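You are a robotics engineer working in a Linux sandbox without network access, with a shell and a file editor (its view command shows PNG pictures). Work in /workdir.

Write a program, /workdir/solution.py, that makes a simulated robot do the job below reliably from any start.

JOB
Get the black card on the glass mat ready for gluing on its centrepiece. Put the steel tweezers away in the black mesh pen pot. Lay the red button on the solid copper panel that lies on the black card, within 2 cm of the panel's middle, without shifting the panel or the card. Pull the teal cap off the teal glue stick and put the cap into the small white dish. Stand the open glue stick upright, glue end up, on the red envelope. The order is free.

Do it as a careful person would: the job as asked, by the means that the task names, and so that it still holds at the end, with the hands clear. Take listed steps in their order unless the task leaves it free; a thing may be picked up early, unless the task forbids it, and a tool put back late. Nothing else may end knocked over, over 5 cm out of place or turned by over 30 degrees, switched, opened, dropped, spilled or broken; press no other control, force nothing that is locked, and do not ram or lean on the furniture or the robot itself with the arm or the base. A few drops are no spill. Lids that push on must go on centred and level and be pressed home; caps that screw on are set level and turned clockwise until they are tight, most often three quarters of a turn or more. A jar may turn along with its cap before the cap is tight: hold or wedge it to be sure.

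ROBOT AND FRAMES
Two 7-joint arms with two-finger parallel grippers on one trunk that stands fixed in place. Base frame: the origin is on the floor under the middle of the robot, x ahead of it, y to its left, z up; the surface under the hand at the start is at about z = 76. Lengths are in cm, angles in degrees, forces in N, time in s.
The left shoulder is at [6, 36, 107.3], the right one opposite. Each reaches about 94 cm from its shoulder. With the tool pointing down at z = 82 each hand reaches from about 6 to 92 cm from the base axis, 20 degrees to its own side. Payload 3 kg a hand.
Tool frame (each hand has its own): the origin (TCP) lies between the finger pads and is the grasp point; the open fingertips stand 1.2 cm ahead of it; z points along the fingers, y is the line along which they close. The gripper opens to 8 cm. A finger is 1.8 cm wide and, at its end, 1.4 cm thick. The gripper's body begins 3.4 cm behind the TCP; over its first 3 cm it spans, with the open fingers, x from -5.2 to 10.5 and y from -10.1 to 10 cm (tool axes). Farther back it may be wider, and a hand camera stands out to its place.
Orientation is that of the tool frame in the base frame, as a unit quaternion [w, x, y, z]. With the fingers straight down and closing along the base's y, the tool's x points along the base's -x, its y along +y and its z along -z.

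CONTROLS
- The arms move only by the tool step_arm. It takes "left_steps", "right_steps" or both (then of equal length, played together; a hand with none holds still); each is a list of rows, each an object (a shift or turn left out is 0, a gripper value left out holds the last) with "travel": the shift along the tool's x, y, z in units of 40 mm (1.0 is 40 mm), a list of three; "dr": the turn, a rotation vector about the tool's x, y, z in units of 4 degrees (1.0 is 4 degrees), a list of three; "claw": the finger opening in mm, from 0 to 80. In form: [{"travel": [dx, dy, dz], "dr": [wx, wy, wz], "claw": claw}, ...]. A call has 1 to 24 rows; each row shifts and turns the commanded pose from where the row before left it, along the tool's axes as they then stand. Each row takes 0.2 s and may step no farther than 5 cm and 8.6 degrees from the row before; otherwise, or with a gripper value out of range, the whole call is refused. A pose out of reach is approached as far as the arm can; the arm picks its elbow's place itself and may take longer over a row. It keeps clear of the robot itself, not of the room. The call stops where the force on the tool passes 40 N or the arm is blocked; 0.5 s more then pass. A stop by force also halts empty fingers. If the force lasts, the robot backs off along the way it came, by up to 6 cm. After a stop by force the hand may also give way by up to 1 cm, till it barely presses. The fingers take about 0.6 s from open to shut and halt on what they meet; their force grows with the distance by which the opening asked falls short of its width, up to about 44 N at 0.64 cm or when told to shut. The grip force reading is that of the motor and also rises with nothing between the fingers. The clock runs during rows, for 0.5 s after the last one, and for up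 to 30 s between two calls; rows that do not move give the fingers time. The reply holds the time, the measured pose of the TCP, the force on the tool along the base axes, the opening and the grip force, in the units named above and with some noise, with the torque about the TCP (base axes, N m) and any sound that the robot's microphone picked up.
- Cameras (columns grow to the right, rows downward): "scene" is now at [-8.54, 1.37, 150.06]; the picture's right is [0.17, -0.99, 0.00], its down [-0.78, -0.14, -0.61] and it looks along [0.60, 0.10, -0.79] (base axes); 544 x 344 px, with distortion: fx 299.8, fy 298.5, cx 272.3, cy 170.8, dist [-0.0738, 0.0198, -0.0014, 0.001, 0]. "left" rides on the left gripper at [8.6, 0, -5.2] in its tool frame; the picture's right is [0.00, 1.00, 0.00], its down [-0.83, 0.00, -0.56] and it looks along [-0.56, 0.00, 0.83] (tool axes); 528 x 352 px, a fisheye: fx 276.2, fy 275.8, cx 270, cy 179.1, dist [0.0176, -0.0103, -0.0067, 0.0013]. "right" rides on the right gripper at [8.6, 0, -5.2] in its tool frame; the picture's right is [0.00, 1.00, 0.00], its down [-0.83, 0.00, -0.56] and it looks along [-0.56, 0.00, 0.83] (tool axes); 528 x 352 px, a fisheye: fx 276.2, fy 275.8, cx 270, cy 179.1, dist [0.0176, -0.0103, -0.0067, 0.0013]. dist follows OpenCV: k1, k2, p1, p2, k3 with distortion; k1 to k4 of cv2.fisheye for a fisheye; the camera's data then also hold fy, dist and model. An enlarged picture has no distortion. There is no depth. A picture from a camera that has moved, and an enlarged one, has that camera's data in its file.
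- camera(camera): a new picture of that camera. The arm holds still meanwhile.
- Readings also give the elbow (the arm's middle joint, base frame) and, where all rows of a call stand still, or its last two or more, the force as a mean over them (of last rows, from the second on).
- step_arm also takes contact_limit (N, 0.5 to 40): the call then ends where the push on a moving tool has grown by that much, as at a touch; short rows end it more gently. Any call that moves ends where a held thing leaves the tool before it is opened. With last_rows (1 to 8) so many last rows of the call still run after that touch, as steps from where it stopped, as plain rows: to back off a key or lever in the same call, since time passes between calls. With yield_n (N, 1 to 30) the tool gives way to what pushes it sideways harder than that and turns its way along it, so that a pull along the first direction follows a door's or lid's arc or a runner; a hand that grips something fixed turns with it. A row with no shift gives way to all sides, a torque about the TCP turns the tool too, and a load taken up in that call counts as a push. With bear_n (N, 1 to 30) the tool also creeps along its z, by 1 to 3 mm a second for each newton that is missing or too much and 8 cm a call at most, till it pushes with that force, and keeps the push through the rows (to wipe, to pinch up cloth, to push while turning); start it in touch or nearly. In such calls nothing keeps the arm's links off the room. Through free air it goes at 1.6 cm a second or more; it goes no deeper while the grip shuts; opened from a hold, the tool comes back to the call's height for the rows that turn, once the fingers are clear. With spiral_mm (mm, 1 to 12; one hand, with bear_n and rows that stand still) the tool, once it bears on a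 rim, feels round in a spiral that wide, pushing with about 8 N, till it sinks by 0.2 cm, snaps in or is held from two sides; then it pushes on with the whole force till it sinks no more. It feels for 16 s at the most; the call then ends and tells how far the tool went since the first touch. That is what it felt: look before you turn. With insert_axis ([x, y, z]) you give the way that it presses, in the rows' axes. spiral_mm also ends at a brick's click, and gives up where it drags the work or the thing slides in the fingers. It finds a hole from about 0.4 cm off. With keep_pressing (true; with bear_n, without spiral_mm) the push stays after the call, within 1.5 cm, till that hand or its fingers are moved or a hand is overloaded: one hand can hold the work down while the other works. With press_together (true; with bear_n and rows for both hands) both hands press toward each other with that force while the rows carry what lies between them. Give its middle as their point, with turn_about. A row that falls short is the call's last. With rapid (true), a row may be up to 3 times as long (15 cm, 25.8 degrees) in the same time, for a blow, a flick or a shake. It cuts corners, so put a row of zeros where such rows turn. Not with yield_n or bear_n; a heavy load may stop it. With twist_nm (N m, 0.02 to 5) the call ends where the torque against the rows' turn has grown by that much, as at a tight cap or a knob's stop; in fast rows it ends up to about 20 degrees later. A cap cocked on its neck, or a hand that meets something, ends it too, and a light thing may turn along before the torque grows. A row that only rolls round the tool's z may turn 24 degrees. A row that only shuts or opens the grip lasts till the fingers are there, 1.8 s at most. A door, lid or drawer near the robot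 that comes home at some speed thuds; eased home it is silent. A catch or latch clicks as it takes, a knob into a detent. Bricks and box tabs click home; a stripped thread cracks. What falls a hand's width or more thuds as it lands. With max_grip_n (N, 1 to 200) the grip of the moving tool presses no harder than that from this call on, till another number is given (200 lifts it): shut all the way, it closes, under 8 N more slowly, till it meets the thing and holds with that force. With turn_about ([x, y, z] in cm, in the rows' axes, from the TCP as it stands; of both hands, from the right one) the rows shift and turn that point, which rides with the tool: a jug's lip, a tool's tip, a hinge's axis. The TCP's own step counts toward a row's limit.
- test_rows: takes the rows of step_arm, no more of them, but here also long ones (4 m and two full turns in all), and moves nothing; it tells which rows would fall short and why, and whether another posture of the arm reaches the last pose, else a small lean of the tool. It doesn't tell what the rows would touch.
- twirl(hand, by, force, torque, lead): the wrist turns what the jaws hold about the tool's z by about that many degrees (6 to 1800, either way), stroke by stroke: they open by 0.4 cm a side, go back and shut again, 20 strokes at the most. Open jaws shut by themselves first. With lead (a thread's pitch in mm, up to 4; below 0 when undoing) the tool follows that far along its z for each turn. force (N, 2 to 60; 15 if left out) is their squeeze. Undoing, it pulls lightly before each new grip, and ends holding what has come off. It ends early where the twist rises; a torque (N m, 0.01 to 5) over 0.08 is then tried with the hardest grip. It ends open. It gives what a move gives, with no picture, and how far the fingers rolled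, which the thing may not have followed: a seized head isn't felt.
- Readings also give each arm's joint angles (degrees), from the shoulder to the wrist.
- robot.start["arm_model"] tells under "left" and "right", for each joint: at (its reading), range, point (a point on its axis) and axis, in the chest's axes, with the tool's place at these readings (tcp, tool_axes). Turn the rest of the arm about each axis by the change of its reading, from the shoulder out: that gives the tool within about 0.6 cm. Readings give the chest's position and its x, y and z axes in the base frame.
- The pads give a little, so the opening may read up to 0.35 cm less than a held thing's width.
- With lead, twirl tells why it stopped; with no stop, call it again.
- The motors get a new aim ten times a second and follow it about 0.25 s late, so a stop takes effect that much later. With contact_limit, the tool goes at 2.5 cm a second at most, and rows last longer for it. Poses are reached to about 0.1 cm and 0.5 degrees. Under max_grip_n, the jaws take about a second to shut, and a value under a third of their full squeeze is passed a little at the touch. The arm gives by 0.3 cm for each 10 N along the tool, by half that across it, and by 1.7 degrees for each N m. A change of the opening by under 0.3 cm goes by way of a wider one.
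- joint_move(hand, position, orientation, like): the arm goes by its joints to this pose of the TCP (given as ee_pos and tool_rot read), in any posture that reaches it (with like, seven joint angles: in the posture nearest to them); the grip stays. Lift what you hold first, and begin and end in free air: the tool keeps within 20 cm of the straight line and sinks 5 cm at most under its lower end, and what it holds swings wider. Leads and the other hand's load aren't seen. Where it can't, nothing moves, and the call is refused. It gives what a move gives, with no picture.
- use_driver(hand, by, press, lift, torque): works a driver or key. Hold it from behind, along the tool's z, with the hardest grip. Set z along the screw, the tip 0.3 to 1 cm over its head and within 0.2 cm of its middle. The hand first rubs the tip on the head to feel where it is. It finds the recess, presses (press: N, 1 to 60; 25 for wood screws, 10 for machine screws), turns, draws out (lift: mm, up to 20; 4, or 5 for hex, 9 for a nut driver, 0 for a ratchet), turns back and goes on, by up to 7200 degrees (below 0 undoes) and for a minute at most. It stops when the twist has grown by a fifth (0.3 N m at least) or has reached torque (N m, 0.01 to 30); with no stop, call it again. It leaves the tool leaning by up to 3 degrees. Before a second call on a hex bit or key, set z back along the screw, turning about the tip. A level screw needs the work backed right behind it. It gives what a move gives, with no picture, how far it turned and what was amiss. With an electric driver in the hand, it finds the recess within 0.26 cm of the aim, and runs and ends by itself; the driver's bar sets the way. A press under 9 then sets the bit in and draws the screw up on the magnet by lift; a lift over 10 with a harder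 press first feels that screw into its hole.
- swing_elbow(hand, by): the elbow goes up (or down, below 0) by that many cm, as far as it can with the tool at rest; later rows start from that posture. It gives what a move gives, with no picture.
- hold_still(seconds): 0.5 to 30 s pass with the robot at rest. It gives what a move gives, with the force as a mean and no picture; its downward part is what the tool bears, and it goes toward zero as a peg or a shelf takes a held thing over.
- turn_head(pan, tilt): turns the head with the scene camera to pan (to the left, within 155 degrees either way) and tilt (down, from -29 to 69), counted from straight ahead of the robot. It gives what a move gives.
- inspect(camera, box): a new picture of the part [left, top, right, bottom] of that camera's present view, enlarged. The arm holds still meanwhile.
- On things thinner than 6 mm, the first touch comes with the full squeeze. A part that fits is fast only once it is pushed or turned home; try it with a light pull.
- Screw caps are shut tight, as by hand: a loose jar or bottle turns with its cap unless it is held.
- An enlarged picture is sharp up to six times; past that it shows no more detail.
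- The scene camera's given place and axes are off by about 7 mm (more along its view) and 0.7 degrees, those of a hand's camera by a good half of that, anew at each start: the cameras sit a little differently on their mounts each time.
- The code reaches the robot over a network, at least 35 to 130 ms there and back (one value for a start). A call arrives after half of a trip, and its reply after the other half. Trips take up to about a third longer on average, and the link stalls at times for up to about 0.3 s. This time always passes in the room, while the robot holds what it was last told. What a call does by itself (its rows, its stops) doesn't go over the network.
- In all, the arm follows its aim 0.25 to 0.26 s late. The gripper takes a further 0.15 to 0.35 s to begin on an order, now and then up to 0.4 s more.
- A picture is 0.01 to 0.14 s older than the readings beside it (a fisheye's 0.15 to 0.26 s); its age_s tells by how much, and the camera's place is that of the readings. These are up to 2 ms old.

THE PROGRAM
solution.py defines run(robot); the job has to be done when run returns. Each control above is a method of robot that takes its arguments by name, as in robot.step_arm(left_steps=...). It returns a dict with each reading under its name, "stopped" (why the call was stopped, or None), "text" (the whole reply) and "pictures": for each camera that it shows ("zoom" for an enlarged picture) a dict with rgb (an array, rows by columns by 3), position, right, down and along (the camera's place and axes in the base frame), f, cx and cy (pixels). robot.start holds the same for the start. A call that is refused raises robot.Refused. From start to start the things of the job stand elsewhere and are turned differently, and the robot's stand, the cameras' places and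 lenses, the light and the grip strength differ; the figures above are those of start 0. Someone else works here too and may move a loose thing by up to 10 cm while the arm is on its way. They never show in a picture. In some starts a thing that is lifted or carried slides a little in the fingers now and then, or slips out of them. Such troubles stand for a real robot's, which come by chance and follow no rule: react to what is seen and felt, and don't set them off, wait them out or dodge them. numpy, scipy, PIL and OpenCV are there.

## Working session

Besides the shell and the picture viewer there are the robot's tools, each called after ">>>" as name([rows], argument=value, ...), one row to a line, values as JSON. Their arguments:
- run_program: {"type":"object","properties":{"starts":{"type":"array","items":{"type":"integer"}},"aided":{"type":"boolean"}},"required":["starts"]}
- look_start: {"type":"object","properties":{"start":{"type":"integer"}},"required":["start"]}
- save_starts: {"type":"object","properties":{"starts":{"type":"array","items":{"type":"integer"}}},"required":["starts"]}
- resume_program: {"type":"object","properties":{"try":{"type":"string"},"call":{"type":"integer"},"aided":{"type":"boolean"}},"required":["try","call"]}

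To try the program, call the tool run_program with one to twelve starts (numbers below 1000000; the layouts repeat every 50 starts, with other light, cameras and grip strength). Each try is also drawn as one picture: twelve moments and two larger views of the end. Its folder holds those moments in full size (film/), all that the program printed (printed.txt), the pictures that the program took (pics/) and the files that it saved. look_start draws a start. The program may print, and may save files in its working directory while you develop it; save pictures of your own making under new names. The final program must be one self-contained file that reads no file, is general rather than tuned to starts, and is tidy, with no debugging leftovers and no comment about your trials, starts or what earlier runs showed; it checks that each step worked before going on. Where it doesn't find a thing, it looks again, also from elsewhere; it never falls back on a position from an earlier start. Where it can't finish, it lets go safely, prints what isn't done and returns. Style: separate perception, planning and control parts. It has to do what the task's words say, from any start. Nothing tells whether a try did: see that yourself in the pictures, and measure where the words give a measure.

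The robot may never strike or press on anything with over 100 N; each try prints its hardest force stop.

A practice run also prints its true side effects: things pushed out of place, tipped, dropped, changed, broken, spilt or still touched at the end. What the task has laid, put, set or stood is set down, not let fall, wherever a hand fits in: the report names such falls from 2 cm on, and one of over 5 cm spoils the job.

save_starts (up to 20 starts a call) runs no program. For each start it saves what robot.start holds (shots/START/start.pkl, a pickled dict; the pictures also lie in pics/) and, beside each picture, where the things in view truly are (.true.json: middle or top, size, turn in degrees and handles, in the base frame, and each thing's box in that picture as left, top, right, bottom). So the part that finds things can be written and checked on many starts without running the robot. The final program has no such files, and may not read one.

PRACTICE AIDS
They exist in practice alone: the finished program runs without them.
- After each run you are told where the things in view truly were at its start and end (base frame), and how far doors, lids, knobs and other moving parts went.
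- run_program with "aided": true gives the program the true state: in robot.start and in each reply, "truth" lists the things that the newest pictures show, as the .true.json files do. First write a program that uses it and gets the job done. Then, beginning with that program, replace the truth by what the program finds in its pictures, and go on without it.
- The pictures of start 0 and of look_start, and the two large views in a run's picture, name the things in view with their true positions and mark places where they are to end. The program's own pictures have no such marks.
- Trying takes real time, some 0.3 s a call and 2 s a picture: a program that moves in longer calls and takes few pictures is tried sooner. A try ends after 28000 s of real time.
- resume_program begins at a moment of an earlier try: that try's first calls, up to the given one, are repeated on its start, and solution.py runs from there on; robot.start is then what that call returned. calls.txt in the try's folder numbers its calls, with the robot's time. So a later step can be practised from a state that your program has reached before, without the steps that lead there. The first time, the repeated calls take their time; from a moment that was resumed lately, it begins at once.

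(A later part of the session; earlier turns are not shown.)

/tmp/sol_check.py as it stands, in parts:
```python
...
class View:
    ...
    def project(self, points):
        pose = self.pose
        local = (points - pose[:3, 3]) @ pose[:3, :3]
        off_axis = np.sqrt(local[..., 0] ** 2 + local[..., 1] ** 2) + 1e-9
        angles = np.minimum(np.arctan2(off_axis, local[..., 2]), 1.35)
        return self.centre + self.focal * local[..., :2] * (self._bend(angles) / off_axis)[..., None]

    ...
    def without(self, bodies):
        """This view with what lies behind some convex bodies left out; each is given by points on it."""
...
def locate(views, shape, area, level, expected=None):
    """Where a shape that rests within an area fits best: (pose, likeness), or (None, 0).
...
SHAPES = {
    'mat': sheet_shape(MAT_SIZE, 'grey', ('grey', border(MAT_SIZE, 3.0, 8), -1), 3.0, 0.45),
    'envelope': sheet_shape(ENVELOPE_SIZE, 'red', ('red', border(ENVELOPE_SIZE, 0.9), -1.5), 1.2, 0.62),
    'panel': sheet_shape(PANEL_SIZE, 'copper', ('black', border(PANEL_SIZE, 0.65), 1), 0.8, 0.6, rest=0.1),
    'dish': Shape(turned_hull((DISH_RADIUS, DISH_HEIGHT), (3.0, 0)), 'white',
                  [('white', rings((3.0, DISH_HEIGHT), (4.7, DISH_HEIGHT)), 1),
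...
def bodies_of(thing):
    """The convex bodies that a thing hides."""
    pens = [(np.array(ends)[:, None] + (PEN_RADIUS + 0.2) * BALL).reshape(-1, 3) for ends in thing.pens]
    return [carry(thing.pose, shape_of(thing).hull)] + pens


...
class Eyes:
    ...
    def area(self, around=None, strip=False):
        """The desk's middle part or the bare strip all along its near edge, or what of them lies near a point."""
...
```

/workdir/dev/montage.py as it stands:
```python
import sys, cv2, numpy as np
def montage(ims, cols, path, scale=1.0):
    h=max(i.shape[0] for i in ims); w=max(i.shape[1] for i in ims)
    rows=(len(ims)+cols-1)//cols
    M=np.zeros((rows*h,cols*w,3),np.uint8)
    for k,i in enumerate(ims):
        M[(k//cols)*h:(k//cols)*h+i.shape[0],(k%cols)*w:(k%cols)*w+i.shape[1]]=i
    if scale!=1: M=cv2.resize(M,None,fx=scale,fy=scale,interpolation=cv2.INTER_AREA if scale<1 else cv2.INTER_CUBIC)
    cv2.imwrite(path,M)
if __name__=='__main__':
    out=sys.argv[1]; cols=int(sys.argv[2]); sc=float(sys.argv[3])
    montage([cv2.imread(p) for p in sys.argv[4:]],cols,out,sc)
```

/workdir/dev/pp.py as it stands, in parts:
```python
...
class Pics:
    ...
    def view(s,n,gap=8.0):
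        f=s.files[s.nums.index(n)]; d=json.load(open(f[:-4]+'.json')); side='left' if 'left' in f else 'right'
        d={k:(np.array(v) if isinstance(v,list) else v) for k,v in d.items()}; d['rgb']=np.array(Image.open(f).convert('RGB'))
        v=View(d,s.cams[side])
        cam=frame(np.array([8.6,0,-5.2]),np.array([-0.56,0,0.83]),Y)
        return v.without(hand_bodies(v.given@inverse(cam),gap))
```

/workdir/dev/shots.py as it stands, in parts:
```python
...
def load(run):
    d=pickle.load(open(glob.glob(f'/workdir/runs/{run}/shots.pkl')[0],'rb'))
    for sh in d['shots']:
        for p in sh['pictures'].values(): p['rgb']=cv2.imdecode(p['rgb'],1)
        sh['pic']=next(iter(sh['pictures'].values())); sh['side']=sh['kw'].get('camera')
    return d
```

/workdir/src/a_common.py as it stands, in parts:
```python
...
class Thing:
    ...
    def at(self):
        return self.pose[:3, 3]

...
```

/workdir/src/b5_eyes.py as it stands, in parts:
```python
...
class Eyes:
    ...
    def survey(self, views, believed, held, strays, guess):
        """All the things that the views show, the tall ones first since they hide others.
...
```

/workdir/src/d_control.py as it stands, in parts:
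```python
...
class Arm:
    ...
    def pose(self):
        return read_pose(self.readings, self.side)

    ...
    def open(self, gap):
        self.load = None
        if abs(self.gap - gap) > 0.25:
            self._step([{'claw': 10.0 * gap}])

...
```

```bash
cd /workdir && cat > /tmp/m.py <<'E'
import sys,cv2,json; sys.path.insert(0,'dev')
from montage import montage
names=['120_right','121_left','166_right','168_right','171_right','190_right']
ims=[cv2.imread(f'runs/066_start786/pics/{n}.png') for n in names]
for n in names: print(n,json.load(open(f'runs/066_start786/pics/{n}.json'))['position'])
montage(ims,2,'/tmp/m.png',1.3)
E
python3 /tmp/m.py; sed -n 215,300p src/c2_grips.py
```

```text
120_right [36.08, 22.36, 97.79]
121_left [36.13, 28.39, 96.32]
166_right [44.39, -8.06, 104.29]
168_right [27.37, -8.07, 104.26]
171_right [54.67, -8.01, 104.26]
190_right [41.05, -22.65, 102.22]
    for regrip in (regrip for room in rooms for regrip in rate(regrips, room)):
        costs[regrip.tag] = min(costs[regrip.tag], regrip.cost)
    return [replace(reach, cost=reach.cost + costs[i]) for i, reach in enumerate(reaches)]


def ways_into_pot(load, pot):
    """Ways to lower the tweezers point first into the pot, clear of pens and wall, the fingers over the rim."""
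    spots = np.array([pot.at + radius * heading(angle) for radius in (0.6, 1.3, 1.9, 2.4) for angle in YAWS])
    lines = spots[:, None] + Z * np.arange(0.5, 13.5, 0.5)[:, None]
    free = POT_FOOT_RADIUS - 0.1 - level_distance(spots, pot.at)
    for foot, top in pot.pens:
        free = np.minimum(free, distance_to_rod(lines, foot, top).min(1) - PEN_RADIUS)
    chosen = []
    for i in np.argsort(-free):
        if len(chosen) < 4 and all(level_distance(spots[i], spots[j]) > 1.5 for j in chosen):
            chosen.append(i)
    reaches = []
    for i, yaw in itertools.product(chosen, YAWS):
        hanging = frame(spots[i] + Z * (POT_FLOOR + TWEEZERS_LENGTH / 2), heading(yaw), Z)
        tool = hanging @ inverse(load.pose)
        tool = lifted(tool, max(0.0, pot.at[2] + POT_HEIGHT + 0.6 - carry(tool, toes(3.0))[:, 2].min()))
        reaches.append(Reach([lifted(tool, 14.0), lifted(tool, 1.6), tool], 5 * (free.max() - free[i])))
    return reaches


def ways_to_place(load, place):
    return ways_into_pot(load, place) if place.name == 'pot' else set_downs(load, spots_on(place))


def hands_clearance(a, b):
    """Distance between two hands' bodies at these poses."""
    points = carry(inverse(a) @ b, HAND_POINTS)
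    return min(np.linalg.norm(points - np.clip(points, low, high), axis=1).min() for low, high in HAND_BOXES)


def last_grip(name):
    """The grip, in the thing's frame, in which the stick or the tweezers go to their place."""
    return side_grip(BODY_GRIP_PITCH, BODY_GRIP_HEIGHT) if name == 'stick' else frame(HANDLE_GRIP * X, -X, Z)


def second_grips(load):
    """For the other hand: (grip in the held thing's frame, cost), clear of the hand that holds it."""
    holder = inverse(load.pose)
    if load.name == 'stick':
        facing = bearing(holder[:3, 2]) + 180
        return [(turn(Z, facing) @ last_grip('stick'), 0.0)]
    if holder[0, 3] > HANDLE_GRIP - 3.2:
        return []
    grips = [(last_grip('tweezers') @ turn(Z, roll) @ turn(Y, pitch), abs(pitch) / 10 + roll / 600)
             for roll in (0, 180) for pitch in (0, -15, 15)]
    clear = [(grip, cost) for grip, cost in grips
             if min(hands_clearance(holder, backed(grip, back)) for back in (0, 2, 4, 6)) > 1.0]
    return sorted(clear, key=lambda option: option[1])[:2]


def meetings(load, toward, things):
    """Ways for two hands to meet on a held thing: (holder's reach, other hand's reach).

    toward is the side (+1 left, -1 right) from which the other hand comes. The holder's
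    reach is the way by which it will leave, backward.
    """
    holder = inverse(load.pose)
    goal = things['envelope' if load.name == 'stick' else 'pot'].at
    grips, pairs = second_grips(load), []
    for x, y, rise, yaw in itertools.product((36, 44, 52), (-10, 0, 10, 20), (3, 9, 15), (0, -25, 25, -50, 50)):
        spot = np.array([x, y, MAT + rise])
        if level_distance(spot, things['panel'].at) < 13:
            continue
        cost = rise / 12 + abs(yaw) / 100 + level_distance(spot, goal) / 60
        if load.name == 'stick':
            facing = bearing(holder[:3, 2])
            places = [shift(spot) @ turn(Z, 90 * toward + yaw - facing)]
        else:
            places = [shift(spot + 6 * Z) @ turn(Z, 90 * toward + yaw) @ turn(Y, -slope) for slope in (30, 50)]
        for place, (grip, grip_cost) in itertools.product(places, grips):
            first, second = place @ holder, place @ grip
            leave = lifted(first, PULL) if load.name == 'stick' else backed(first, 3.0)
            pairs.append((Reach([backed(leave, 6), leave, first], cost, len(pairs)),
                          Reach([backed(second, 7), backed(second, 3.5), second], cost + grip_cost, len(pairs))))
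    return pairs
```

View /tmp/m.png

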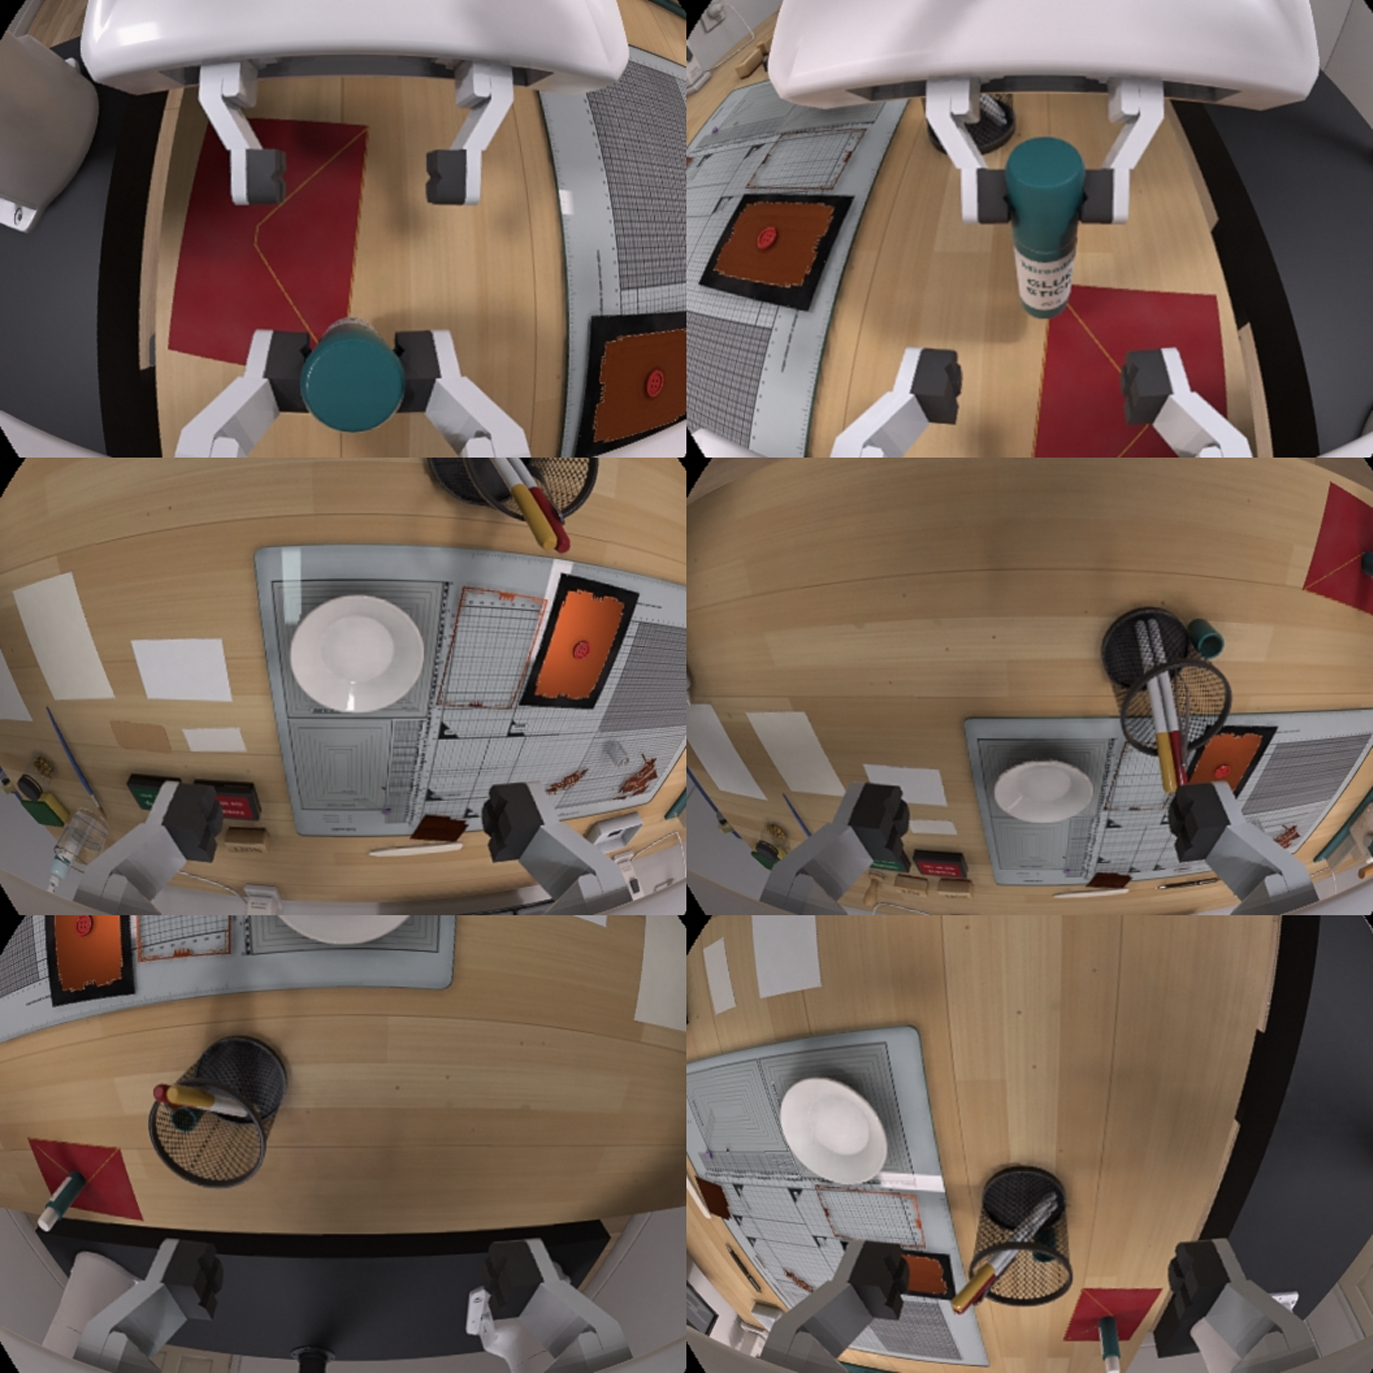

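```bash
cd /workdir && cat dev/pp.py; cat dev/py; ls src; grep -n "class Eyes" -A175 src/b*.py | cut -d- -f3- | cut -c1-130; grep -n "HAND_BOXES" -A4 src/a_common.py | head -20; grep -n "def finger_boxes" -A10 src/a_common.py
```

```text
# offline harness on the pics/ folder of an unaided try
from pv import *
import json
from PIL import Image
class Pics:
    def __init__(s,run):
        s.run=run; s.files=sorted(f for f in glob.glob(f'runs/{run}/pics/*.png') if 'scene' not in f and '/000_' not in f)
        s.cams={k:Camera() for k in ('left','right')}; s.eyes=Eyes(None,[]); s.eyes.cameras=s.cams
        s.nums=[int(os.path.basename(f)[:3]) for f in s.files]
        p=f'runs/{run}/cal.pkl'
        if os.path.exists(p):
            c,s.eyes.mat=pickle.load(open(p,'rb'))
            for k,(m,g) in c.items(): s.cams[k].mount=m; s.cams[k].gains=g
        else:
            s.eyes.calibrate([s.view(n) for n in s.nums[:7]]); pickle.dump(({k:(c.mount,c.gains) for k,c in s.cams.items()},s.eyes.mat),open(p,'wb'))
    def view(s,n,gap=8.0):
        f=s.files[s.nums.index(n)]; d=json.load(open(f[:-4]+'.json')); side='left' if 'left' in f else 'right'
        d={k:(np.array(v) if isinstance(v,list) else v) for k,v in d.items()}; d['rgb']=np.array(Image.open(f).convert('RGB'))
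        v=View(d,s.cams[side])
        cam=frame(np.array([8.6,0,-5.2]),np.array([-0.56,0,0.83]),Y)
        return v.without(hand_bodies(v.given@inverse(cam),gap))
#!/bin/bash
cd /workdir; OMP_NUM_THREADS=1 PYTHONPATH=dev:$PYTHONPATH exec python3 "$@"
a_common.py
b1_views.py
b2_search.py
b3_shapes.py
b4_calibration.py
b5_eyes.py
c2_grips.py
c_planning.py
d_control.py
e_job.py
src/b5_eyes.py:112:class Eyes:
    """Takes pictures with the hands' cameras and finds the things in them."""

    NEAR = 14.0   # how far a close look searches around the place where a thing was
    SIGHT = 22.0  # beyond this, a close look sees a thing at too flat an angle to tell its place

    def __init__(self, robot, arms):
        self.robot, self.arms = robot, arms
        self.cameras = {arm: Camera() for arm in arms}
        self.mat = None

    def take(self, arm):
        """A view without the robot itself in it."""
        time.sleep(0.3)  # a picture is older than the readings beside it
        view = View(self.robot.camera(camera=arm.side)['pictures'][arm.side], self.cameras[arm])
        bodies = hand_bodies(arm.pose, arm.gap)
        for other in self.arms:
            if other is not arm:
                bodies += hand_bodies(other.pose, other.gap) + ball_bodies(other.model.all_balls(other.posture))
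        return view.without(bodies)

    def loads(self):
        return [body for arm in self.arms if arm.load for body in bodies_of(arm.held())]

    def level(self, points, dish=None):
        """The height of the desk, the mat or the dish's floor under points."""
        local = (points - self.mat[:3, 3]) @ self.mat[:3, :2]
        levels = np.where((np.abs(local) < np.divide(MAT_SIZE, 2)).all(-1), MAT, DESK)
        if dish is not None:
            levels = np.where(level_distance(points, dish.at) < DISH_RADIUS - 0.5, dish.at[2] + DISH_FLOOR, levels)
        return levels

    def area(self, around=None, strip=False):
        """The desk's middle part or the bare strip all along its near edge, or what of them lies near a point."""
        x, y, _ = self.mat[:3, 3]
        strip = strip or around is not None and not -50 < around[1] - y < 40
        depth, right, left = (-11, 88, 80) if strip else (22, 50, 40)
        low, high = np.array([x - DESK_EDGE + 0.3, y - right]), np.array([x + depth, y + left])
        if around is not None:
            low, high = np.maximum(low, around[:2] - self.NEAR), np.minimum(high, around[:2] + self.NEAR)
        return low[0], high[0], low[1], high[1]

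    def plain_part(self, area):
        """As wide as an area, but clear of the desk's edge and the mat, which have dark lines of their own."""
        x = self.mat[0, 3]
        return (x - DESK_EDGE + 3.0, x - MAT_SIZE[1] / 2 - 2.5, *area[2:])

    def calibrate(self, views):
        """Learns the cameras' colours and mounts and the mat's place, once. Returns whether these are known."""
        if self.mat is None:
            for camera in self.cameras.values():
                balance_colours(views, camera)
            mat, likeness = locate(views, SHAPES['mat'], WORK_AREA, lambda points: MAT)
            if likeness < SHAPES['mat'].enough:
                return False
            self.mat = mat
            align_mounts(views, list(self.cameras.values()), self.level)
            self.mat = refine(views, SHAPES['mat'], mat, mat, level_motions(SHAPES['mat']), 0.8)[0]
        return True

    def best_fit(self, views, forms, areas, things, wariness=0.0):
        """The thing in whichever of its forms fits best, if any fits well enough. things: what is believed."""
        before, fits = things.get(forms[0].name), []
        dish = things.get('dish') if forms[0].name in ('cap', 'button') else None
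        for form, area in itertools.product(forms, areas):
            shape = shape_of(form)
            alike = before is not None and (before.capped, before.upright) == (form.capped, form.upright)
            expected = resting(before.pose, shape, self.level(before.at, dish)) if alike else None
            area = self.plain_part(area) if form.on_edge else area
            pose, likeness = locate(views, shape, area, lambda points: self.level(points, dish), expected)
            margin = likeness - shape.enough - 0.2 * (before is not None and before.capped != form.capped)
            if pose is not None and margin > wariness:
                fits.append((margin, replace(form, pose=pose)))
        return max(fits, key=lambda fit: fit[0])[1] if fits else None

    def find(self, views, forms, areas, believed, found, wariness=0.0):
        """One thing, or None. believed: the things as they were; found: those that these views have shown."""
        name = forms[0].name
        before, things = believed.get(name), {**believed, **found}
        if name == 'tweezers' and before is not None and not before.upright and 'pot' in believed and 'pot' in things:
            # The mesh hides tweezers that were stood in the pot: they are there unless they lie elsewhere.
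            fallen = self.best_fit(views, forms_of(name), areas, things)
            return fallen or replace(before, pose=shift(things['pot'].at - believed['pot'].at) @ before.pose)
        thing = self.best_fit(views, forms, areas, things, wariness)
        if thing is not None and name == 'pot':
            thing.pens = find_pens(views, thing, before)
        if thing is not None and thing.lying and (name == 'cap' or thing.capped):
            thing = tell_ends_apart(views, thing, before)
        return thing

    def survey(self, views, believed, held, strays, guess):
        """All the things that the views show, the tall ones first since they hide others.

        strays: the things that may have fallen, and rolled to the desk's ends if they are round.
        With guess, a poorer fit will do; a close look has to bear it out before the thing is touched.
        """
        views, found = [view.without(self.loads()) for view in views], {'mat': Thing('mat', self.mat)}
        for name in ('pot', 'stick', 'dish', 'cap', 'envelope', 'panel', 'button', 'tweezers'):
            if name in held or name == 'cap' and 'stick' in found and found['stick'].capped:
                continue
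            areas = [self.area(), self.area(strip=True)] if name in strays & ROLLING else [self.area()]
            wariness = -0.15 if guess else 0.06 * (name in strays & ROLLING)
            thing = self.find(views, forms_of(name, name in strays), areas, believed, found, wariness)
            if thing is not None:
                found[name] = thing
                if name in ('pot', 'stick', 'cap'):
                    views = [view.without(bodies_of(thing)) for view in views]
        return found

    def close_look(self, arm, name, believed):
        """The named thing, if a new picture shows it near its place, and the tall things that have been moved."""
        view, found = self.take(arm).without(self.loads()), {}
        for other in ('pot', 'stick', name):
            if other in believed:
                before = believed[other]
                thing = self.find([view], [before], [self.area(before.at)], believed, found)
                if thing is not None and (other == name or level_distance(thing.at, before.at) > 2.0
                                          and level_distance(thing.at, view.eye) < self.SIGHT):
                    found[other] = thing
                view = view.without(bodies_of(found.get(other, before)))
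            if other == name:
                break
        return found

    def look_at_load(self, holder, taker):
        """The stick or the tweezers as they really lie in the holder's fingers: they may have slid lengthwise."""
        held = holder.held()
        pose, _ = fit_lengthwise([self.take(holder), self.take(taker)], held)
        if held.name == 'stick' and apart(pose, held.pose)[0] < 0.75:
            return holder.load  # the height of the grip is known better than the pictures tell it
        return replace(held, pose=inverse(holder.pose) @ pose)

    def hangs_low(self, arm):
        """Whether the held stick is seen far lower in the fingers than it was gripped."""
        views, held = [self.take(arm)], arm.held()
        return fit_lengthwise(views, held, -2.7)[1] > fit_lengthwise(views, held)[1]
189:HAND_BOXES = [
190-    ((-2.1, -10.3, -6.5), (2.1, 10.3, -3.5)),    # body, front
191-    ((-2.9, -10.3, -12.5), (2.9, 10.3, -6.5)),   # body, back
192-    ((-2.4, -8.8, -15.3), (2.4, 8.8, -12.5)),    # wrist grip
193-    ((-5.2, -1.8, -8.4), (-3.0, 1.8, -4.6)),     # block
199:def finger_boxes(gap):
200-    boxes = []
201-    for side in (-1, 1):
202-        for inner, outer, back, front in ((0.0, 1.4, -1.0, FINGERTIP), (0.8, 2.7, -3.5, -1.0)):
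203-            y0, y1 = sorted((side * (gap / 2 + inner), side * (gap / 2 + outer)))
204-            boxes.append(((-0.9, y0, back), (0.9, y1, front)))
205-    return boxes
206-
207-
```

```bash
cd /workdir && sed -n 1,111p src/b5_eyes.py; sed -n 100,198p src/a_common.py; head -20 dev/pv.py; cat > /tmp/t786.py <<'E'
from pp import *
P=Pics('066_start786')
views=[P.view(n) for n in (150,152,154,158,163,166,168,171)]
f=P.eyes.survey(views,{}, {}, {'cap'}, False)
for k,t in f.items(): print(k,t.at.round(2),t.upright,t.lying,t.pose[:3,2].round(2),[(np.round(a,1),np.round(b,1)) for a,b in t.pens])
views+=[P.view(n) for n in (175,178,180,184,187,190,193,196,199)]
f=P.eyes.survey(views,{}, {}, {'cap'}, False)
for k,t in f.items(): print(k,t.at.round(2),t.upright,t.lying,t.pose[:3,2].round(2),[(np.round(a,1),np.round(b,1)) for a,b in t.pens])
pickle.dump(f,open('/tmp/f786.pkl','wb'))
E
dev/py /tmp/t786.py
```

```text
# ---- Finding the things ---------------------------------------------------------------

BALL = unit([d for d in itertools.product((-1, 0, 1), repeat=3) if any(d)])


def ball_bodies(balls):
    return list(balls[:, None, :3] + balls[:, None, 3:] * BALL)


def hand_bodies(pose, gap):
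    """The fingers with their links, and the front of the hand in slices, as convex bodies."""
    boxes = [((-2.1, y, -6.5), (2.1, y + 1.5, -3.5)) for y in np.arange(-10.5, 10, 1.5)] + finger_boxes(gap)
    boxes += [((-0.9, side * (gap / 2 + 1.6), -3.5), (0.9, side * (gap / 2 + 3.6), -2.0)) for side in (-1, 1)]
    return [carry(pose, np.array(list(itertools.product(*zip(low, high))))) for low, high in boxes]


def shape_of(thing, held=False):
    if thing.on_edge:
        return SHAPES['tweezers on edge']
    name = thing.name if thing.name != 'stick' else 'capped stick' if thing.capped else 'open stick'
    return SHAPES['lying ' + name if thing.name in ('stick', 'cap') and not (thing.upright or held) else name]


def forms_of(name, stray=False):
    """The ways in which a thing may be found: flat or on edge, standing or lying, with or without its cap."""
    if name == 'tweezers' and stray:
        return [Thing(name, np.eye(4), on_edge=on_edge) for on_edge in (False, True)]
    poses = [np.eye(4), turn(Y, 90)] if name in ('stick', 'cap') else [np.eye(4)]
    return [Thing(name, pose, capped) for pose in poses for capped in (False, True)[:1 + (name == 'stick')]]


def resting(pose, shape, level):
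    """The pose nearest to this one in which the shape rests at a level."""
    swing = pose[:3, :3] @ shape.rest[:3, :3].T
    yaw = np.degrees(np.arctan2(swing[1, 0] - swing[0, 1], swing[0, 0] + swing[1, 1]))
    rested = turn(Z, yaw if len(shape.yaws) > 1 else 0) @ shape.rest
    rested[:3, 3] = pose[0, 3], pose[1, 3], level + shape.rest[2, 3]
    return rested


def bodies_of(thing):
    """The convex bodies that a thing hides."""
    pens = [(np.array(ends)[:, None] + (PEN_RADIUS + 0.2) * BALL).reshape(-1, 3) for ends in thing.pens]
    return [carry(thing.pose, shape_of(thing).hull)] + pens


def find_pens(views, pot, before):
    """(foot, top) of each pen in the pot. They lean as they did before unless the views tell otherwise."""
    poses = shift(pot.at) @ PEN_POSES
    lines = carry(poses, rod(0 * Z, PEN_LENGTH * Z, 6))
    red, yellow = (colour_likeness(views, patches, poses) for patches in PEN_PATCHES)
    if before is not None:
        same = np.array(before.pens) + pot.at - before.at
        near = [np.abs(lines[:, [0, -1]] - pen).max((1, 2)) < 0.7 for pen in same]
        if all(likeness.max() < 0.6 or colour_likeness(views, patches[:1], poses[close]).max() > 0.55
               for likeness, patches, close in zip((red, yellow), PEN_PATCHES, near)):
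            return [tuple(pen) for pen in same]
    reds, yellows = np.argsort(-red)[:150], np.argsort(-yellow)[:150]
    gaps = np.linalg.norm(lines[reds, None] - lines[yellows], axis=-1).min(-1)
    together = red[reds, None] + yellow[yellows] - (gaps < 1.7 * PEN_RADIUS)
    i, j = np.unravel_index(together.argmax(), together.shape)
    return [tuple(lines[best, [0, -1]]) for best in (reds[i], yellows[j])]


def cap_evidence(view, cap):
    """That the lying cap's z points to its closed end, which is lighter toward its top; the hollow end is darker."""
    axis, evidence = cap.pose[:3, 2], 0.0
    across = rod(-0.4 * np.cross(axis, Z), 0.4 * np.cross(axis, Z), 7)
    for way in (1, -1):
        end = cap.at + way * axis * CAP_LENGTH / 2
        facing = way * axis @ unit(view.eye - end)
        pixels = view.project(np.array([end + across + 0.25 * Z, end + across - 0.55 * Z]))
        if facing > 0.33 and view.sample(view.open, pixels).min() > 0.5:
            upper, lower = np.median(view.sample(view.rgb, pixels).mean(-1), 1) + 1
            evidence += way * facing ** 2 * np.clip(np.log(upper / lower) + 0.06, -0.3, 0.3)
    return evidence


def label_evidence(view, stick):
    """That the lying capped stick's z points to its cap: only the other half bears the white label."""
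    angles, shades, shown = np.arange(-110, 111, 5), [], True
    outward = heading(180 + angles)[:, None] @ stick.pose[:3, :3].T
    for low, high in ((1.9, 3.5), (CAPPED_LENGTH - 3.5, CAPPED_LENGTH - 1.9)):
        places = carry(stick.pose, topside(STICK_RADIUS, low, high, angles))
        pixels, facing = view.project(places), (outward * unit(view.eye - places)).sum(-1)
        shades.append(np.log(np.median(view.sample(view.rgb[..., 0], pixels), 1) + 10))
        shown &= ((facing > 0.4) & (view.sample(view.open, pixels) > 0.5)).all(1)
    contrast = shades[0] - shades[1]
    return (np.sign(contrast) * ramp(np.abs(contrast), 0.25, 0.7) * shown).mean()


def tell_ends_apart(views, thing, before):
    """The lying cap or capped stick the right way round, by all that has been seen of it in this place."""
    weigh, middle = (cap_evidence, 0.0) if thing.name == 'cap' else (label_evidence, CAPPED_LENGTH / 2)
    evidence = sum(view.trust(thing.at) * weigh(view, thing) for view in views)
    if before is not None and level_distance(*(t.at + middle * t.pose[:3, 2] for t in (before, thing))) < 1.5:
        evidence += (before.evidence + 0.001) * (before.pose[:3, 2] @ thing.pose[:3, 2])
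    reverse = shift(2 * middle * Z) @ turn(X, 180)
    return replace(thing, pose=thing.pose @ reverse if evidence < 0 else thing.pose, evidence=abs(evidence))


def fit_lengthwise(views, held, slide=0.0):
    """The pose and likeness of the held stick or tweezers, if they have slid by about so much along themselves."""
    axis = Z if held.name == 'stick' else X
    shape = replace(shape_of(held, held=True), least_seen=0.3, crispness=0.6)
    start = held.pose @ shift(slide * axis)
    return refine(views, shape, start, start, np.r_[axis, 0, 0, 0][None], 0.4, stiffness=0.03)


    return np.asarray(v, float) / np.linalg.norm(v, axis=-1, keepdims=True)


def heading(angle):
    a = np.radians(angle)
    return np.stack([np.cos(a), np.sin(a), np.zeros_like(a)], -1)


def shift(offset):
    pose = np.eye(4)
    pose[:3, 3] = offset
    return pose


def turn(axis, angle):
    pose = np.eye(4)
    pose[:3, :3] = Rotation.from_rotvec(axis * angle, degrees=True).as_matrix()
    return pose


def as_pose(numbers):
    """Three shifts and a rotation vector as a pose; stacks give stacks."""
    numbers = np.asarray(numbers, float)
    poses = np.broadcast_to(np.eye(4), numbers.shape[:-1] + (4, 4)).copy()
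    poses[..., :3, :3] = Rotation.from_rotvec(numbers[..., 3:], degrees=True).as_matrix()
    poses[..., :3, 3] = numbers[..., :3]
    return poses


def frame(origin, z, x):
    """The pose with this origin and z axis, and its x axis as near to x as can be."""
    z = unit(z)
    x = unit(x - z * np.dot(x, z))
    pose = shift(origin)
    pose[:3, :3] = np.stack([x, np.cross(z, x), z], 1)
    return pose


def backed(pose, distance):
    return pose @ shift(-distance * Z)


def lifted(pose, height):
    return shift(height * Z) @ pose


def inverse(pose):
    return np.linalg.inv(pose)


def carry(poses, points):
    """Points (k, 3) of a frame, for one pose or a stack of them, in the base frame."""
    return points @ np.swapaxes(poses[..., :3, :3], -1, -2) + poses[..., None, :3, 3]


def apart(a, b):
    """Distance and angle between two poses."""
    angle = np.degrees(Rotation.from_matrix(a[:3, :3].T @ b[:3, :3]).magnitude())
    return np.linalg.norm(a[:3, 3] - b[:3, 3]), angle


def level_distance(a, b):
    return np.linalg.norm(np.asarray(a)[..., :2] - np.asarray(b)[..., :2], axis=-1)


def between(a, b, shares):
    """Poses along the straight way from pose a to pose b."""
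    shares = np.asarray(shares, float)[:, None]
    swing = Rotation.from_matrix(a[:3, :3].T @ b[:3, :3]).as_rotvec()
    poses = np.tile(np.eye(4), (len(shares), 1, 1))
    poses[:, :3, :3] = a[:3, :3] @ Rotation.from_rotvec(swing * shares).as_matrix()
    poses[:, :3, 3] = a[:3, 3] + (b[:3, 3] - a[:3, 3]) * shares
    return poses


def distance_to_rod(points, a, b):
    along = np.clip((points - a) @ (b - a) / ((b - a) @ (b - a)), 0, 1)
    return np.linalg.norm(points - a - along[..., None] * (b - a), axis=-1)


def box_points(low, high, spacing):
    """Points all over the faces of a box."""
    ticks = [np.linspace(a, b, max(2, int(np.ceil((b - a) / spacing)) + 1)) for a, b in zip(low, high)]
    points = np.array(list(itertools.product(*ticks)))
    return points[(np.isclose(points, low) | np.isclose(points, high)).any(1)]


# The hand in its tool frame, as boxes (low corner, high corner).
FINGERTIP = 1.2
HAND_BOXES = [
    ((-2.1, -10.3, -6.5), (2.1, 10.3, -3.5)),    # body, front
    ((-2.9, -10.3, -12.5), (2.9, 10.3, -6.5)),   # body, back
    ((-2.4, -8.8, -15.3), (2.4, 8.8, -12.5)),    # wrist grip
    ((-5.2, -1.8, -8.4), (-3.0, 1.8, -4.6)),     # block
    ((7.4, -1.3, -8.4), (10.5, 1.3, -5.3)),      # camera
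    ((2.9, -0.6, -9.8), (7.4, 0.6, -7.8)),       # its bracket
]


# offline harness for perception
import sys,glob,time,pickle,os
sys.path.insert(0,'/workdir/dev')
from shots import load; from montage import montage
for f in ['src/a_common.py']+sorted(glob.glob('/workdir/src/b*.py'))+['src/c_planning.py','src/c2_grips.py','src/d_control.py']:
    exec(compile(open(os.path.join('/workdir',f)).read(),f,'exec'),globals())
exec(open('/workdir/dev/truth_eyes.py').read().split('class Eyes')[0])
time.sleep=lambda s:None
def runs(pat='0*'):
    return [os.path.basename(os.path.dirname(p)) for p in sorted(glob.glob(f'/workdir/runs/{pat}/shots.pkl')) if int(os.path.basename(os.path.dirname(p))[:3])>=9]
class StubArm:
    def __init__(s,side,d): s.side=side; s.model=ArmModel(d['arm_model'][side],np.array(d['shots'][0]['state']['chest position']))
    def at(s,sh):
        st=sh['state']; s.pose=read_pose(st,s.side); s.gap=st[s.side+'_finger_gap']; s.posture=np.array(st[s.side+'_joint angles'],float)
        l=sh['loads'].get(s.side); s.load=Thing(l[0],l[1].copy(),l[2]) if l else None
    def held(s): return replace(s.load,pose=s.pose@s.load.pose)
class Replay:
    def __init__(s,run,cache=True):
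        s.run=run; s.d=load(run); s.shots=s.d['shots']; s.arms={k:StubArm(k,s.d) for k in ('left','right')}; s.eyes=Eyes(s,list(s.arms.values())); s.queue=[]
        s.first=[i for i,_ in itertools.takewhile(lambda p: p[1]['stack'][-3]=='survey',enumerate(s.shots))]
mat [69.06 14.64 76.5 ] True False [0. 0. 1.] []
pot [42.46  1.49 76.  ] True False [0. 0. 1.] [(array([39.5,  1.2, 76.6]), array([47.2,  2. , 88.5])), (array([39.8,  0.3, 76.6]), array([47.2,  1. , 88.6]))]
stick [30.81 26.39 76.  ] True False [0. 0. 1.] []
dish [58.96 -7.71 76.5 ] True False [0. 0. 1.] []
envelope [30.47 26.07 76.  ] True False [0. 0. 1.] []
panel [58.66 14.39 76.6 ] True False [0. 0. 1.] []
button [58.76 14.54 76.5 ] True False [0. 0. 1.] []
mat [69.06 14.64 76.5 ] True False [0. 0. 1.] []
pot [42.46  1.49 76.  ] True False [0. 0. 1.] [(array([39.5,  1.5, 76.6]), array([47.1,  2.3, 88.5])), (array([39.8,  0.3, 76.6]), array([47.2,  1. , 88.6]))]
stick [30.81 26.39 76.  ] True False [0. 0. 1.] []
dish [58.96 -7.66 76.5 ] True False [0. 0. 1.] []
envelope [30.43 26.03 76.  ] True False [0. 0. 1.] []
panel [58.66 14.44 76.6 ] True False [0. 0. 1.] []
button [58.71 14.49 76.5 ] True False [0. 0. 1.] []
```

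```bash
cd /workdir && cat src/b2_search.py; grep -n -i "cap" src/b3_shapes.py; sed -n 18,98p src/a_common.py
```

```text
# ---- Fitting shapes to pictures -------------------------------------------------------

@dataclass
class Shape:
    """What a thing looks like, in its own frame."""
    hull: np.ndarray      # points whose convex hull is its outline
    colour: str           # that tells its inside from the outside along the outline
    patches: list         # (colour, points, weight); a weight below 0 means that the colour does not belong there
    spacing: float        # of the places at which a search tries it
    enough: float         # the likeness at which it counts as found
    yaws: range = (0,)    # in which a search tries it
    rest: np.ndarray = field(default_factory=lambda: np.eye(4))  # its pose on a surface, first patch over the origin
    least_seen: float = 0.4  # the share of it that has to be in view
    crispness: float = 0.5   # the share of its likeness that rests on its outline

    @property
    def middle(self):
        return self.hull.mean(0)

    @property
    def reach(self):
        return np.linalg.norm(self.hull - self.middle, axis=1).max()


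def level_grid(area, spacing, height):
    x0, x1, y0, y1 = area
    xs, ys = np.meshgrid(np.arange(x0, x1, spacing), np.arange(y0, y1, spacing))
    return np.stack([xs, ys, np.full(xs.shape, height)], -1)


def outline(shape, pose, view, count=48):
    """Points along the outline that a view sees, and their outward directions, in the shape's frame."""
    eye = carry(inverse(pose), view.eye[None])[0]
    axes = frame(eye, shape.middle - eye, np.array([0.8, 0.5, 0.33]))[:3, :3]
    local = (shape.hull - eye) @ axes
    flat = local[:, :2] / np.maximum(local[:, 2:], 0.5)
    corners = cv2.convexHull(flat.astype(np.float32), returnPoints=False)[:, 0]
    corners = np.r_[corners, corners[0]]
    run = np.r_[0, np.cumsum(np.linalg.norm(np.diff(flat[corners], axis=0), axis=1))]
    places = np.interp((np.arange(count) + 0.5) / count * run[-1], run, np.arange(len(run)))
    starts, ends = shape.hull[corners[places.astype(int)]], shape.hull[corners[places.astype(int) + 1]]
    points = starts + (ends - starts) * (places % 1)[:, None]
    across = unit(np.cross(ends - starts, points - eye))
    return points, across * np.sign(((points - shape.middle) * across).sum(1, keepdims=True))


def pooled(sightings, prior=0.25):
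    """The mean of what several views show, each as (values, whether seen, trust); what none shows is the prior."""
    doubt = 0.04
    total = sum(trust * (values * seen).mean(-1) for values, seen, trust in sightings)
    weight = sum(trust * seen.mean(-1) for _, seen, trust in sightings)
    return (total + doubt * prior) / (weight + doubt)


def colour_likeness(views, patches, poses, least_seen=0.5):
    """For each pose, from 0 to 1: how well the patches have their colours, if that share of them is in view."""
    likeness, shares = np.ones(len(poses)), []
    for colour, points, weight in patches:
        places = carry(poses, points)
        sightings = [view.sighting(colour, places) for view in views]
        likeness *= np.maximum(0, (weight < 0) + weight * pooled(sightings, prior=0.25 * (weight > 0)))
        shares.append(np.minimum(1, sum(seen * trust[:, None] for _, seen, trust in sightings) / 0.15).mean(1))
    return likeness ** (1 / len(patches)) * np.minimum(1, np.mean(shares, 0) / least_seen) ** 2


def edge_likeness(views, shape, poses, blur):
    """For each of some poses that lie close together, from 0 to 1: how well the outline runs along edges."""
    typical, sightings = poses[len(poses) // 2], []
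    for view in views:
        points, outward = outline(shape, typical, view)
        width = np.maximum(blur, 1.4 * view.distance(carry(typical, points)) / view.focal[0])[:, None]
        pixels = view.project(carry(poses, np.vstack([points - width * outward, points + width * outward])))
        inner, outer = np.split(np.log(view.sample(view.balanced, pixels) + 0.05), 2, axis=1)
        step = inner - outer
        step = step.mean(-1) ** 2 + 6 * step.var(-1)
        inner, outer = np.split(view.sample(view.colours[shape.colour], pixels), 2, axis=1)
        seen = np.minimum(*np.split(view.sample(view.open, pixels), 2, axis=1))
        sightings.append(((step / (step + 0.04) + inner - outer) / 2, seen, view.trust(poses[:, :3, 3])))
    return np.maximum(pooled(sightings), 0)


def refine(views, shape, pose, about, motions, first_step, stiffness=0.0):
    """The best pose nearby, and its likeness.

    motions: the ways in which it may move (shifts and turns in the frame about), each scaled to about 1 cm.
    stiffness: the likeness that a move by 1 cm has to gain.
    """
    ticks = np.array(list(itertools.product(range(-2, 3), repeat=len(motions))))
    amounts, step = np.zeros(len(motions)), first_step
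    while True:
        tried = amounts + step * ticks
        poses = about @ as_pose(tried @ motions) @ inverse(about) @ pose
        likeness = (colour_likeness(views, shape.patches, poses, shape.least_seen) ** (1 - shape.crispness)
                    * edge_likeness(views, shape, poses, 0.7 * step) ** shape.crispness)
        best = np.argmax(likeness - stiffness * np.linalg.norm(tried, axis=1))
        if step < 0.06:
            return poses[best], likeness[best]
        amounts, step = tried[best], step / 2


def level_motions(shape):
    """The ways in which a shape can move on the desk and look different."""
    return np.diag([1, 1, 0, 0, 0, 70 / shape.reach])[[0, 1, 5] if len(shape.yaws) > 1 else [0, 1]]


def distinct_best(poses, likeness, shape, count):
    """The best poses that are not near each other."""
    places, chosen = carry(poses, shape.hull), []
    while len(chosen) < count and likeness.max(initial=0) > 0.35:
        best = likeness.argmax()
        chosen.append(poses[best])
        likeness = np.where(np.abs(places - places[best]).max((1, 2)) < 0.6 + shape.reach / 4, 0, likeness)
    return chosen


def locate(views, shape, area, level, expected=None):
    """Where a shape that rests within an area fits best: (pose, likeness), or (None, 0).

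    level gives the height of the surface at points. The expected pose gets the benefit of the doubt.
    """
    grid = level_grid(area, shape.spacing, DESK)
    grid[..., 2] = level(grid)
    colour, points, _ = shape.patches[0]
    keys = grid + Z * carry(shape.rest, points)[:, 2].mean()
    shown = np.array([pooled([view.sighting(colour, row[:, None]) for view in views], prior=0.0) for row in keys])
    spots = grid[cv2.dilate(shown.astype(np.float32), np.ones((3, 3))) > 0.35]
    places = np.tile(np.eye(4), (len(spots), 1, 1))
    places[:, :3, 3] = spots
    starts = [] if expected is None else [expected]
    if len(spots):
        poses = [places @ turn(Z, yaw) @ shape.rest for yaw in shape.yaws]
        likeness = [colour_likeness(views, shape.patches, stack, shape.least_seen) for stack in poses]
        starts += distinct_best(np.concatenate(poses), np.concatenate(likeness), shape, 6)
    fits = [(0.0, None, 0.0)]
    for start in starts:
        about = shift(carry(start, shape.middle[None])[0])
        pose, likeness = refine(views, shape, start, about, level_motions(shape), max(0.4, shape.spacing / 2))
        as_expected = start is expected and apart(pose, start)[0] < 0.8
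        if carry(pose, shape.middle[None])[0, 0] > area[0]:
            fits.append((likeness + 0.025 * as_expected, pose, likeness + 0.08 * as_expected))
    return max(fits, key=lambda fit: fit[0])[1:]
56:def stick_shape(capped):
58:    if capped:
59:        hull = turned_hull((STICK_RADIUS, 0), (CAP_RADIUS, CAPPED_LENGTH))
80:                   rest=shift((-key, 0, CAP_RADIUS)) @ turn(Y, 90))
105:    'capped stick': stick_shape(True),
107:    'cap': Shape(turned_hull((CAP_RADIUS, -CAP_LENGTH / 2), (CAP_RADIUS, CAP_LENGTH / 2)), 'teal',
109:                 rest=shift(CAP_LENGTH / 2 * Z), least_seen=0.8),
112:SHAPES['lying cap'] = lying(SHAPES['cap'])
113:SHAPES['lying capped stick'] = lying(SHAPES['capped stick'])
119:# A pen stands on the pot's floor by the wall and leans on the far side of the rim; its z points to its cap.

# ======================================================================================
# The things and their measures
# ======================================================================================

DESK = 76.0
MAT = DESK + 0.5
DESK_EDGE = 46.2                        # from the mat's middle to the desk's near edge
WORK_AREA = (12.0, 104.0, -46.0, 54.0)  # x from, x to, y from, y to

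BUTTON_RADIUS, BUTTON_HEIGHT = 1.06, 0.38
TWEEZERS_LENGTH, TWEEZERS_HEIGHT = 12.0, 0.55
STICK_RADIUS, STICK_SHOULDER, STICK_LENGTH, GLUE_RADIUS = 1.22, 6.4, 8.7, 0.92
CAP_RADIUS, CAP_LENGTH = 1.25, 3.3
CAPPED_LENGTH = STICK_SHOULDER + CAP_LENGTH
POT_RADIUS, POT_FOOT_RADIUS, POT_HEIGHT, POT_FLOOR = 4.0, 3.65, 9.8, 0.35
PEN_RADIUS, PEN_LENGTH = 0.5, 14.1
DISH_RADIUS, DISH_FLOOR_RADIUS, DISH_HEIGHT, DISH_FLOOR = 5.5, 3.3, 2.4, 0.8
PANEL_SIZE, ENVELOPE_SIZE, MAT_SIZE = (11.7, 7.8), (16.2, 11.4), (61.0, 38.0)
ROLLING = {'stick', 'cap'}

X, Y, Z = np.eye(3)


@dataclass
class Thing:
    """Where a thing is.

    The origin is the middle of its underside, except for the tweezers and the cap (their
    middle). The tweezers' x points to the handle, the stick's z to its glue end and the
    cap's z to its closed end.
    """
    name: str
    pose: np.ndarray
    capped: bool = False                      # of the stick
    on_edge: bool = False                     # of the tweezers: on the edges of their legs; their z still points up
    pens: list = field(default_factory=list)  # of the pot: (foot, top) of each pen
    evidence: float = 0.0                     # of the lying cap or stick: that its ends have been told apart

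    @property
    def at(self):
        return self.pose[:3, 3]

    @property
    def upright(self):
        return abs(self.pose[2, 2]) > 0.8

    @property
    def lying(self):
        """Whether it is a long thing on its side."""
        return self.upright if self.name == 'tweezers' else not self.upright

    def balls(self):
        """Its bulk as rows of x, y, z, radius in its own frame."""
        if self.name == 'button':
            return np.array([[0.8 * np.cos(a), 0.8 * np.sin(a), 0.2, 0.25] for a in np.arange(8) * np.pi / 4])
        if self.name == 'tweezers':
            return np.array([[x, 0, 0, np.interp(x, [-6, -2, 1, 6], [0.1, 0.6, 0.65, 0.4])]
                             for x in np.linspace(-5.9, 5.6, 13)])
        if self.name == 'cap':
            return np.array([[0, 0, z, CAP_RADIUS] for z in (-0.6, 0.6)])
        length = CAPPED_LENGTH if self.capped else STICK_LENGTH
        return np.array([[0, 0, z, CAP_RADIUS] for z in np.linspace(1.1, length - 1.1, 7)])


class Setback(Exception):
    """A step did not work; the job goes on from what is then seen and felt."""


class LostSight(Setback):
    """A thing is no longer where it was believed to be."""


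class Slip(LostSight):
    """A thing has left the fingers; thing is where it was held last."""

    def __init__(self, thing):
        super().__init__(f'the {thing.name} slipped out of the fingers')
        self.thing = thing
```

```bash
cd /workdir && cat > /tmp/t786.py <<'E'
from pp import *
P=Pics('066_start786')
ns=(150,152,154,158,163,166,168,171,175,178,180,184,187,190,193,196,199)
views=[P.view(n) for n in ns]
f=P.eyes.survey(views,{}, {}, {'cap'}, True)
t=f['cap']; print(t.at.round(2),t.upright,t.lying,t.pose[:3,2].round(2))
pickle.dump(f,open('/tmp/f786.pkl','wb'))
vs=[v.without(bodies_of(f['pot'])).without(bodies_of(f['stick'])) for v in views]
for k in ('cap','lying cap'):
    for vv in (vs[:8],vs):
        p,l=locate(vv,SHAPES[k],P.eyes.area(),P.eyes.level,None); print(k,len(vv),p[:3,3].round(2),round(l,3),SHAPES[k].enough)
ims=[]
for n,v in zip(ns,vs):
    px=v.project(np.array([[41.5,6.5,78.]]))[0]
    if 0<px[0]<528 and 0<px[1]<352:
        im=cv2.imread(P.files[P.nums.index(n)]); im=cv2.copyMakeBorder(im,40,40,40,40,0)
        x,y=px.astype(int); c=cv2.resize(im[y:y+80,x:x+80],None,fx=4,fy=4,interpolation=cv2.INTER_CUBIC); cv2.putText(c,str(n),(5,20),0,0.7,(0,255,255),2); ims.append(c)
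montage(ims,4,'/tmp/m.png',1)
E
dev/py /tmp/t786.py
```

```text
[40.56  6.19 77.65] True False [0. 0. 1.]
cap 8 [40.46  6.34 77.65] 0.518 0.58
cap 17 [40.56  6.19 77.65] 0.553 0.58
lying cap 8 [40.26  5.84 77.25] 0.5 0.58
lying cap 17 [39.96  5.54 77.25] 0.52 0.58
```

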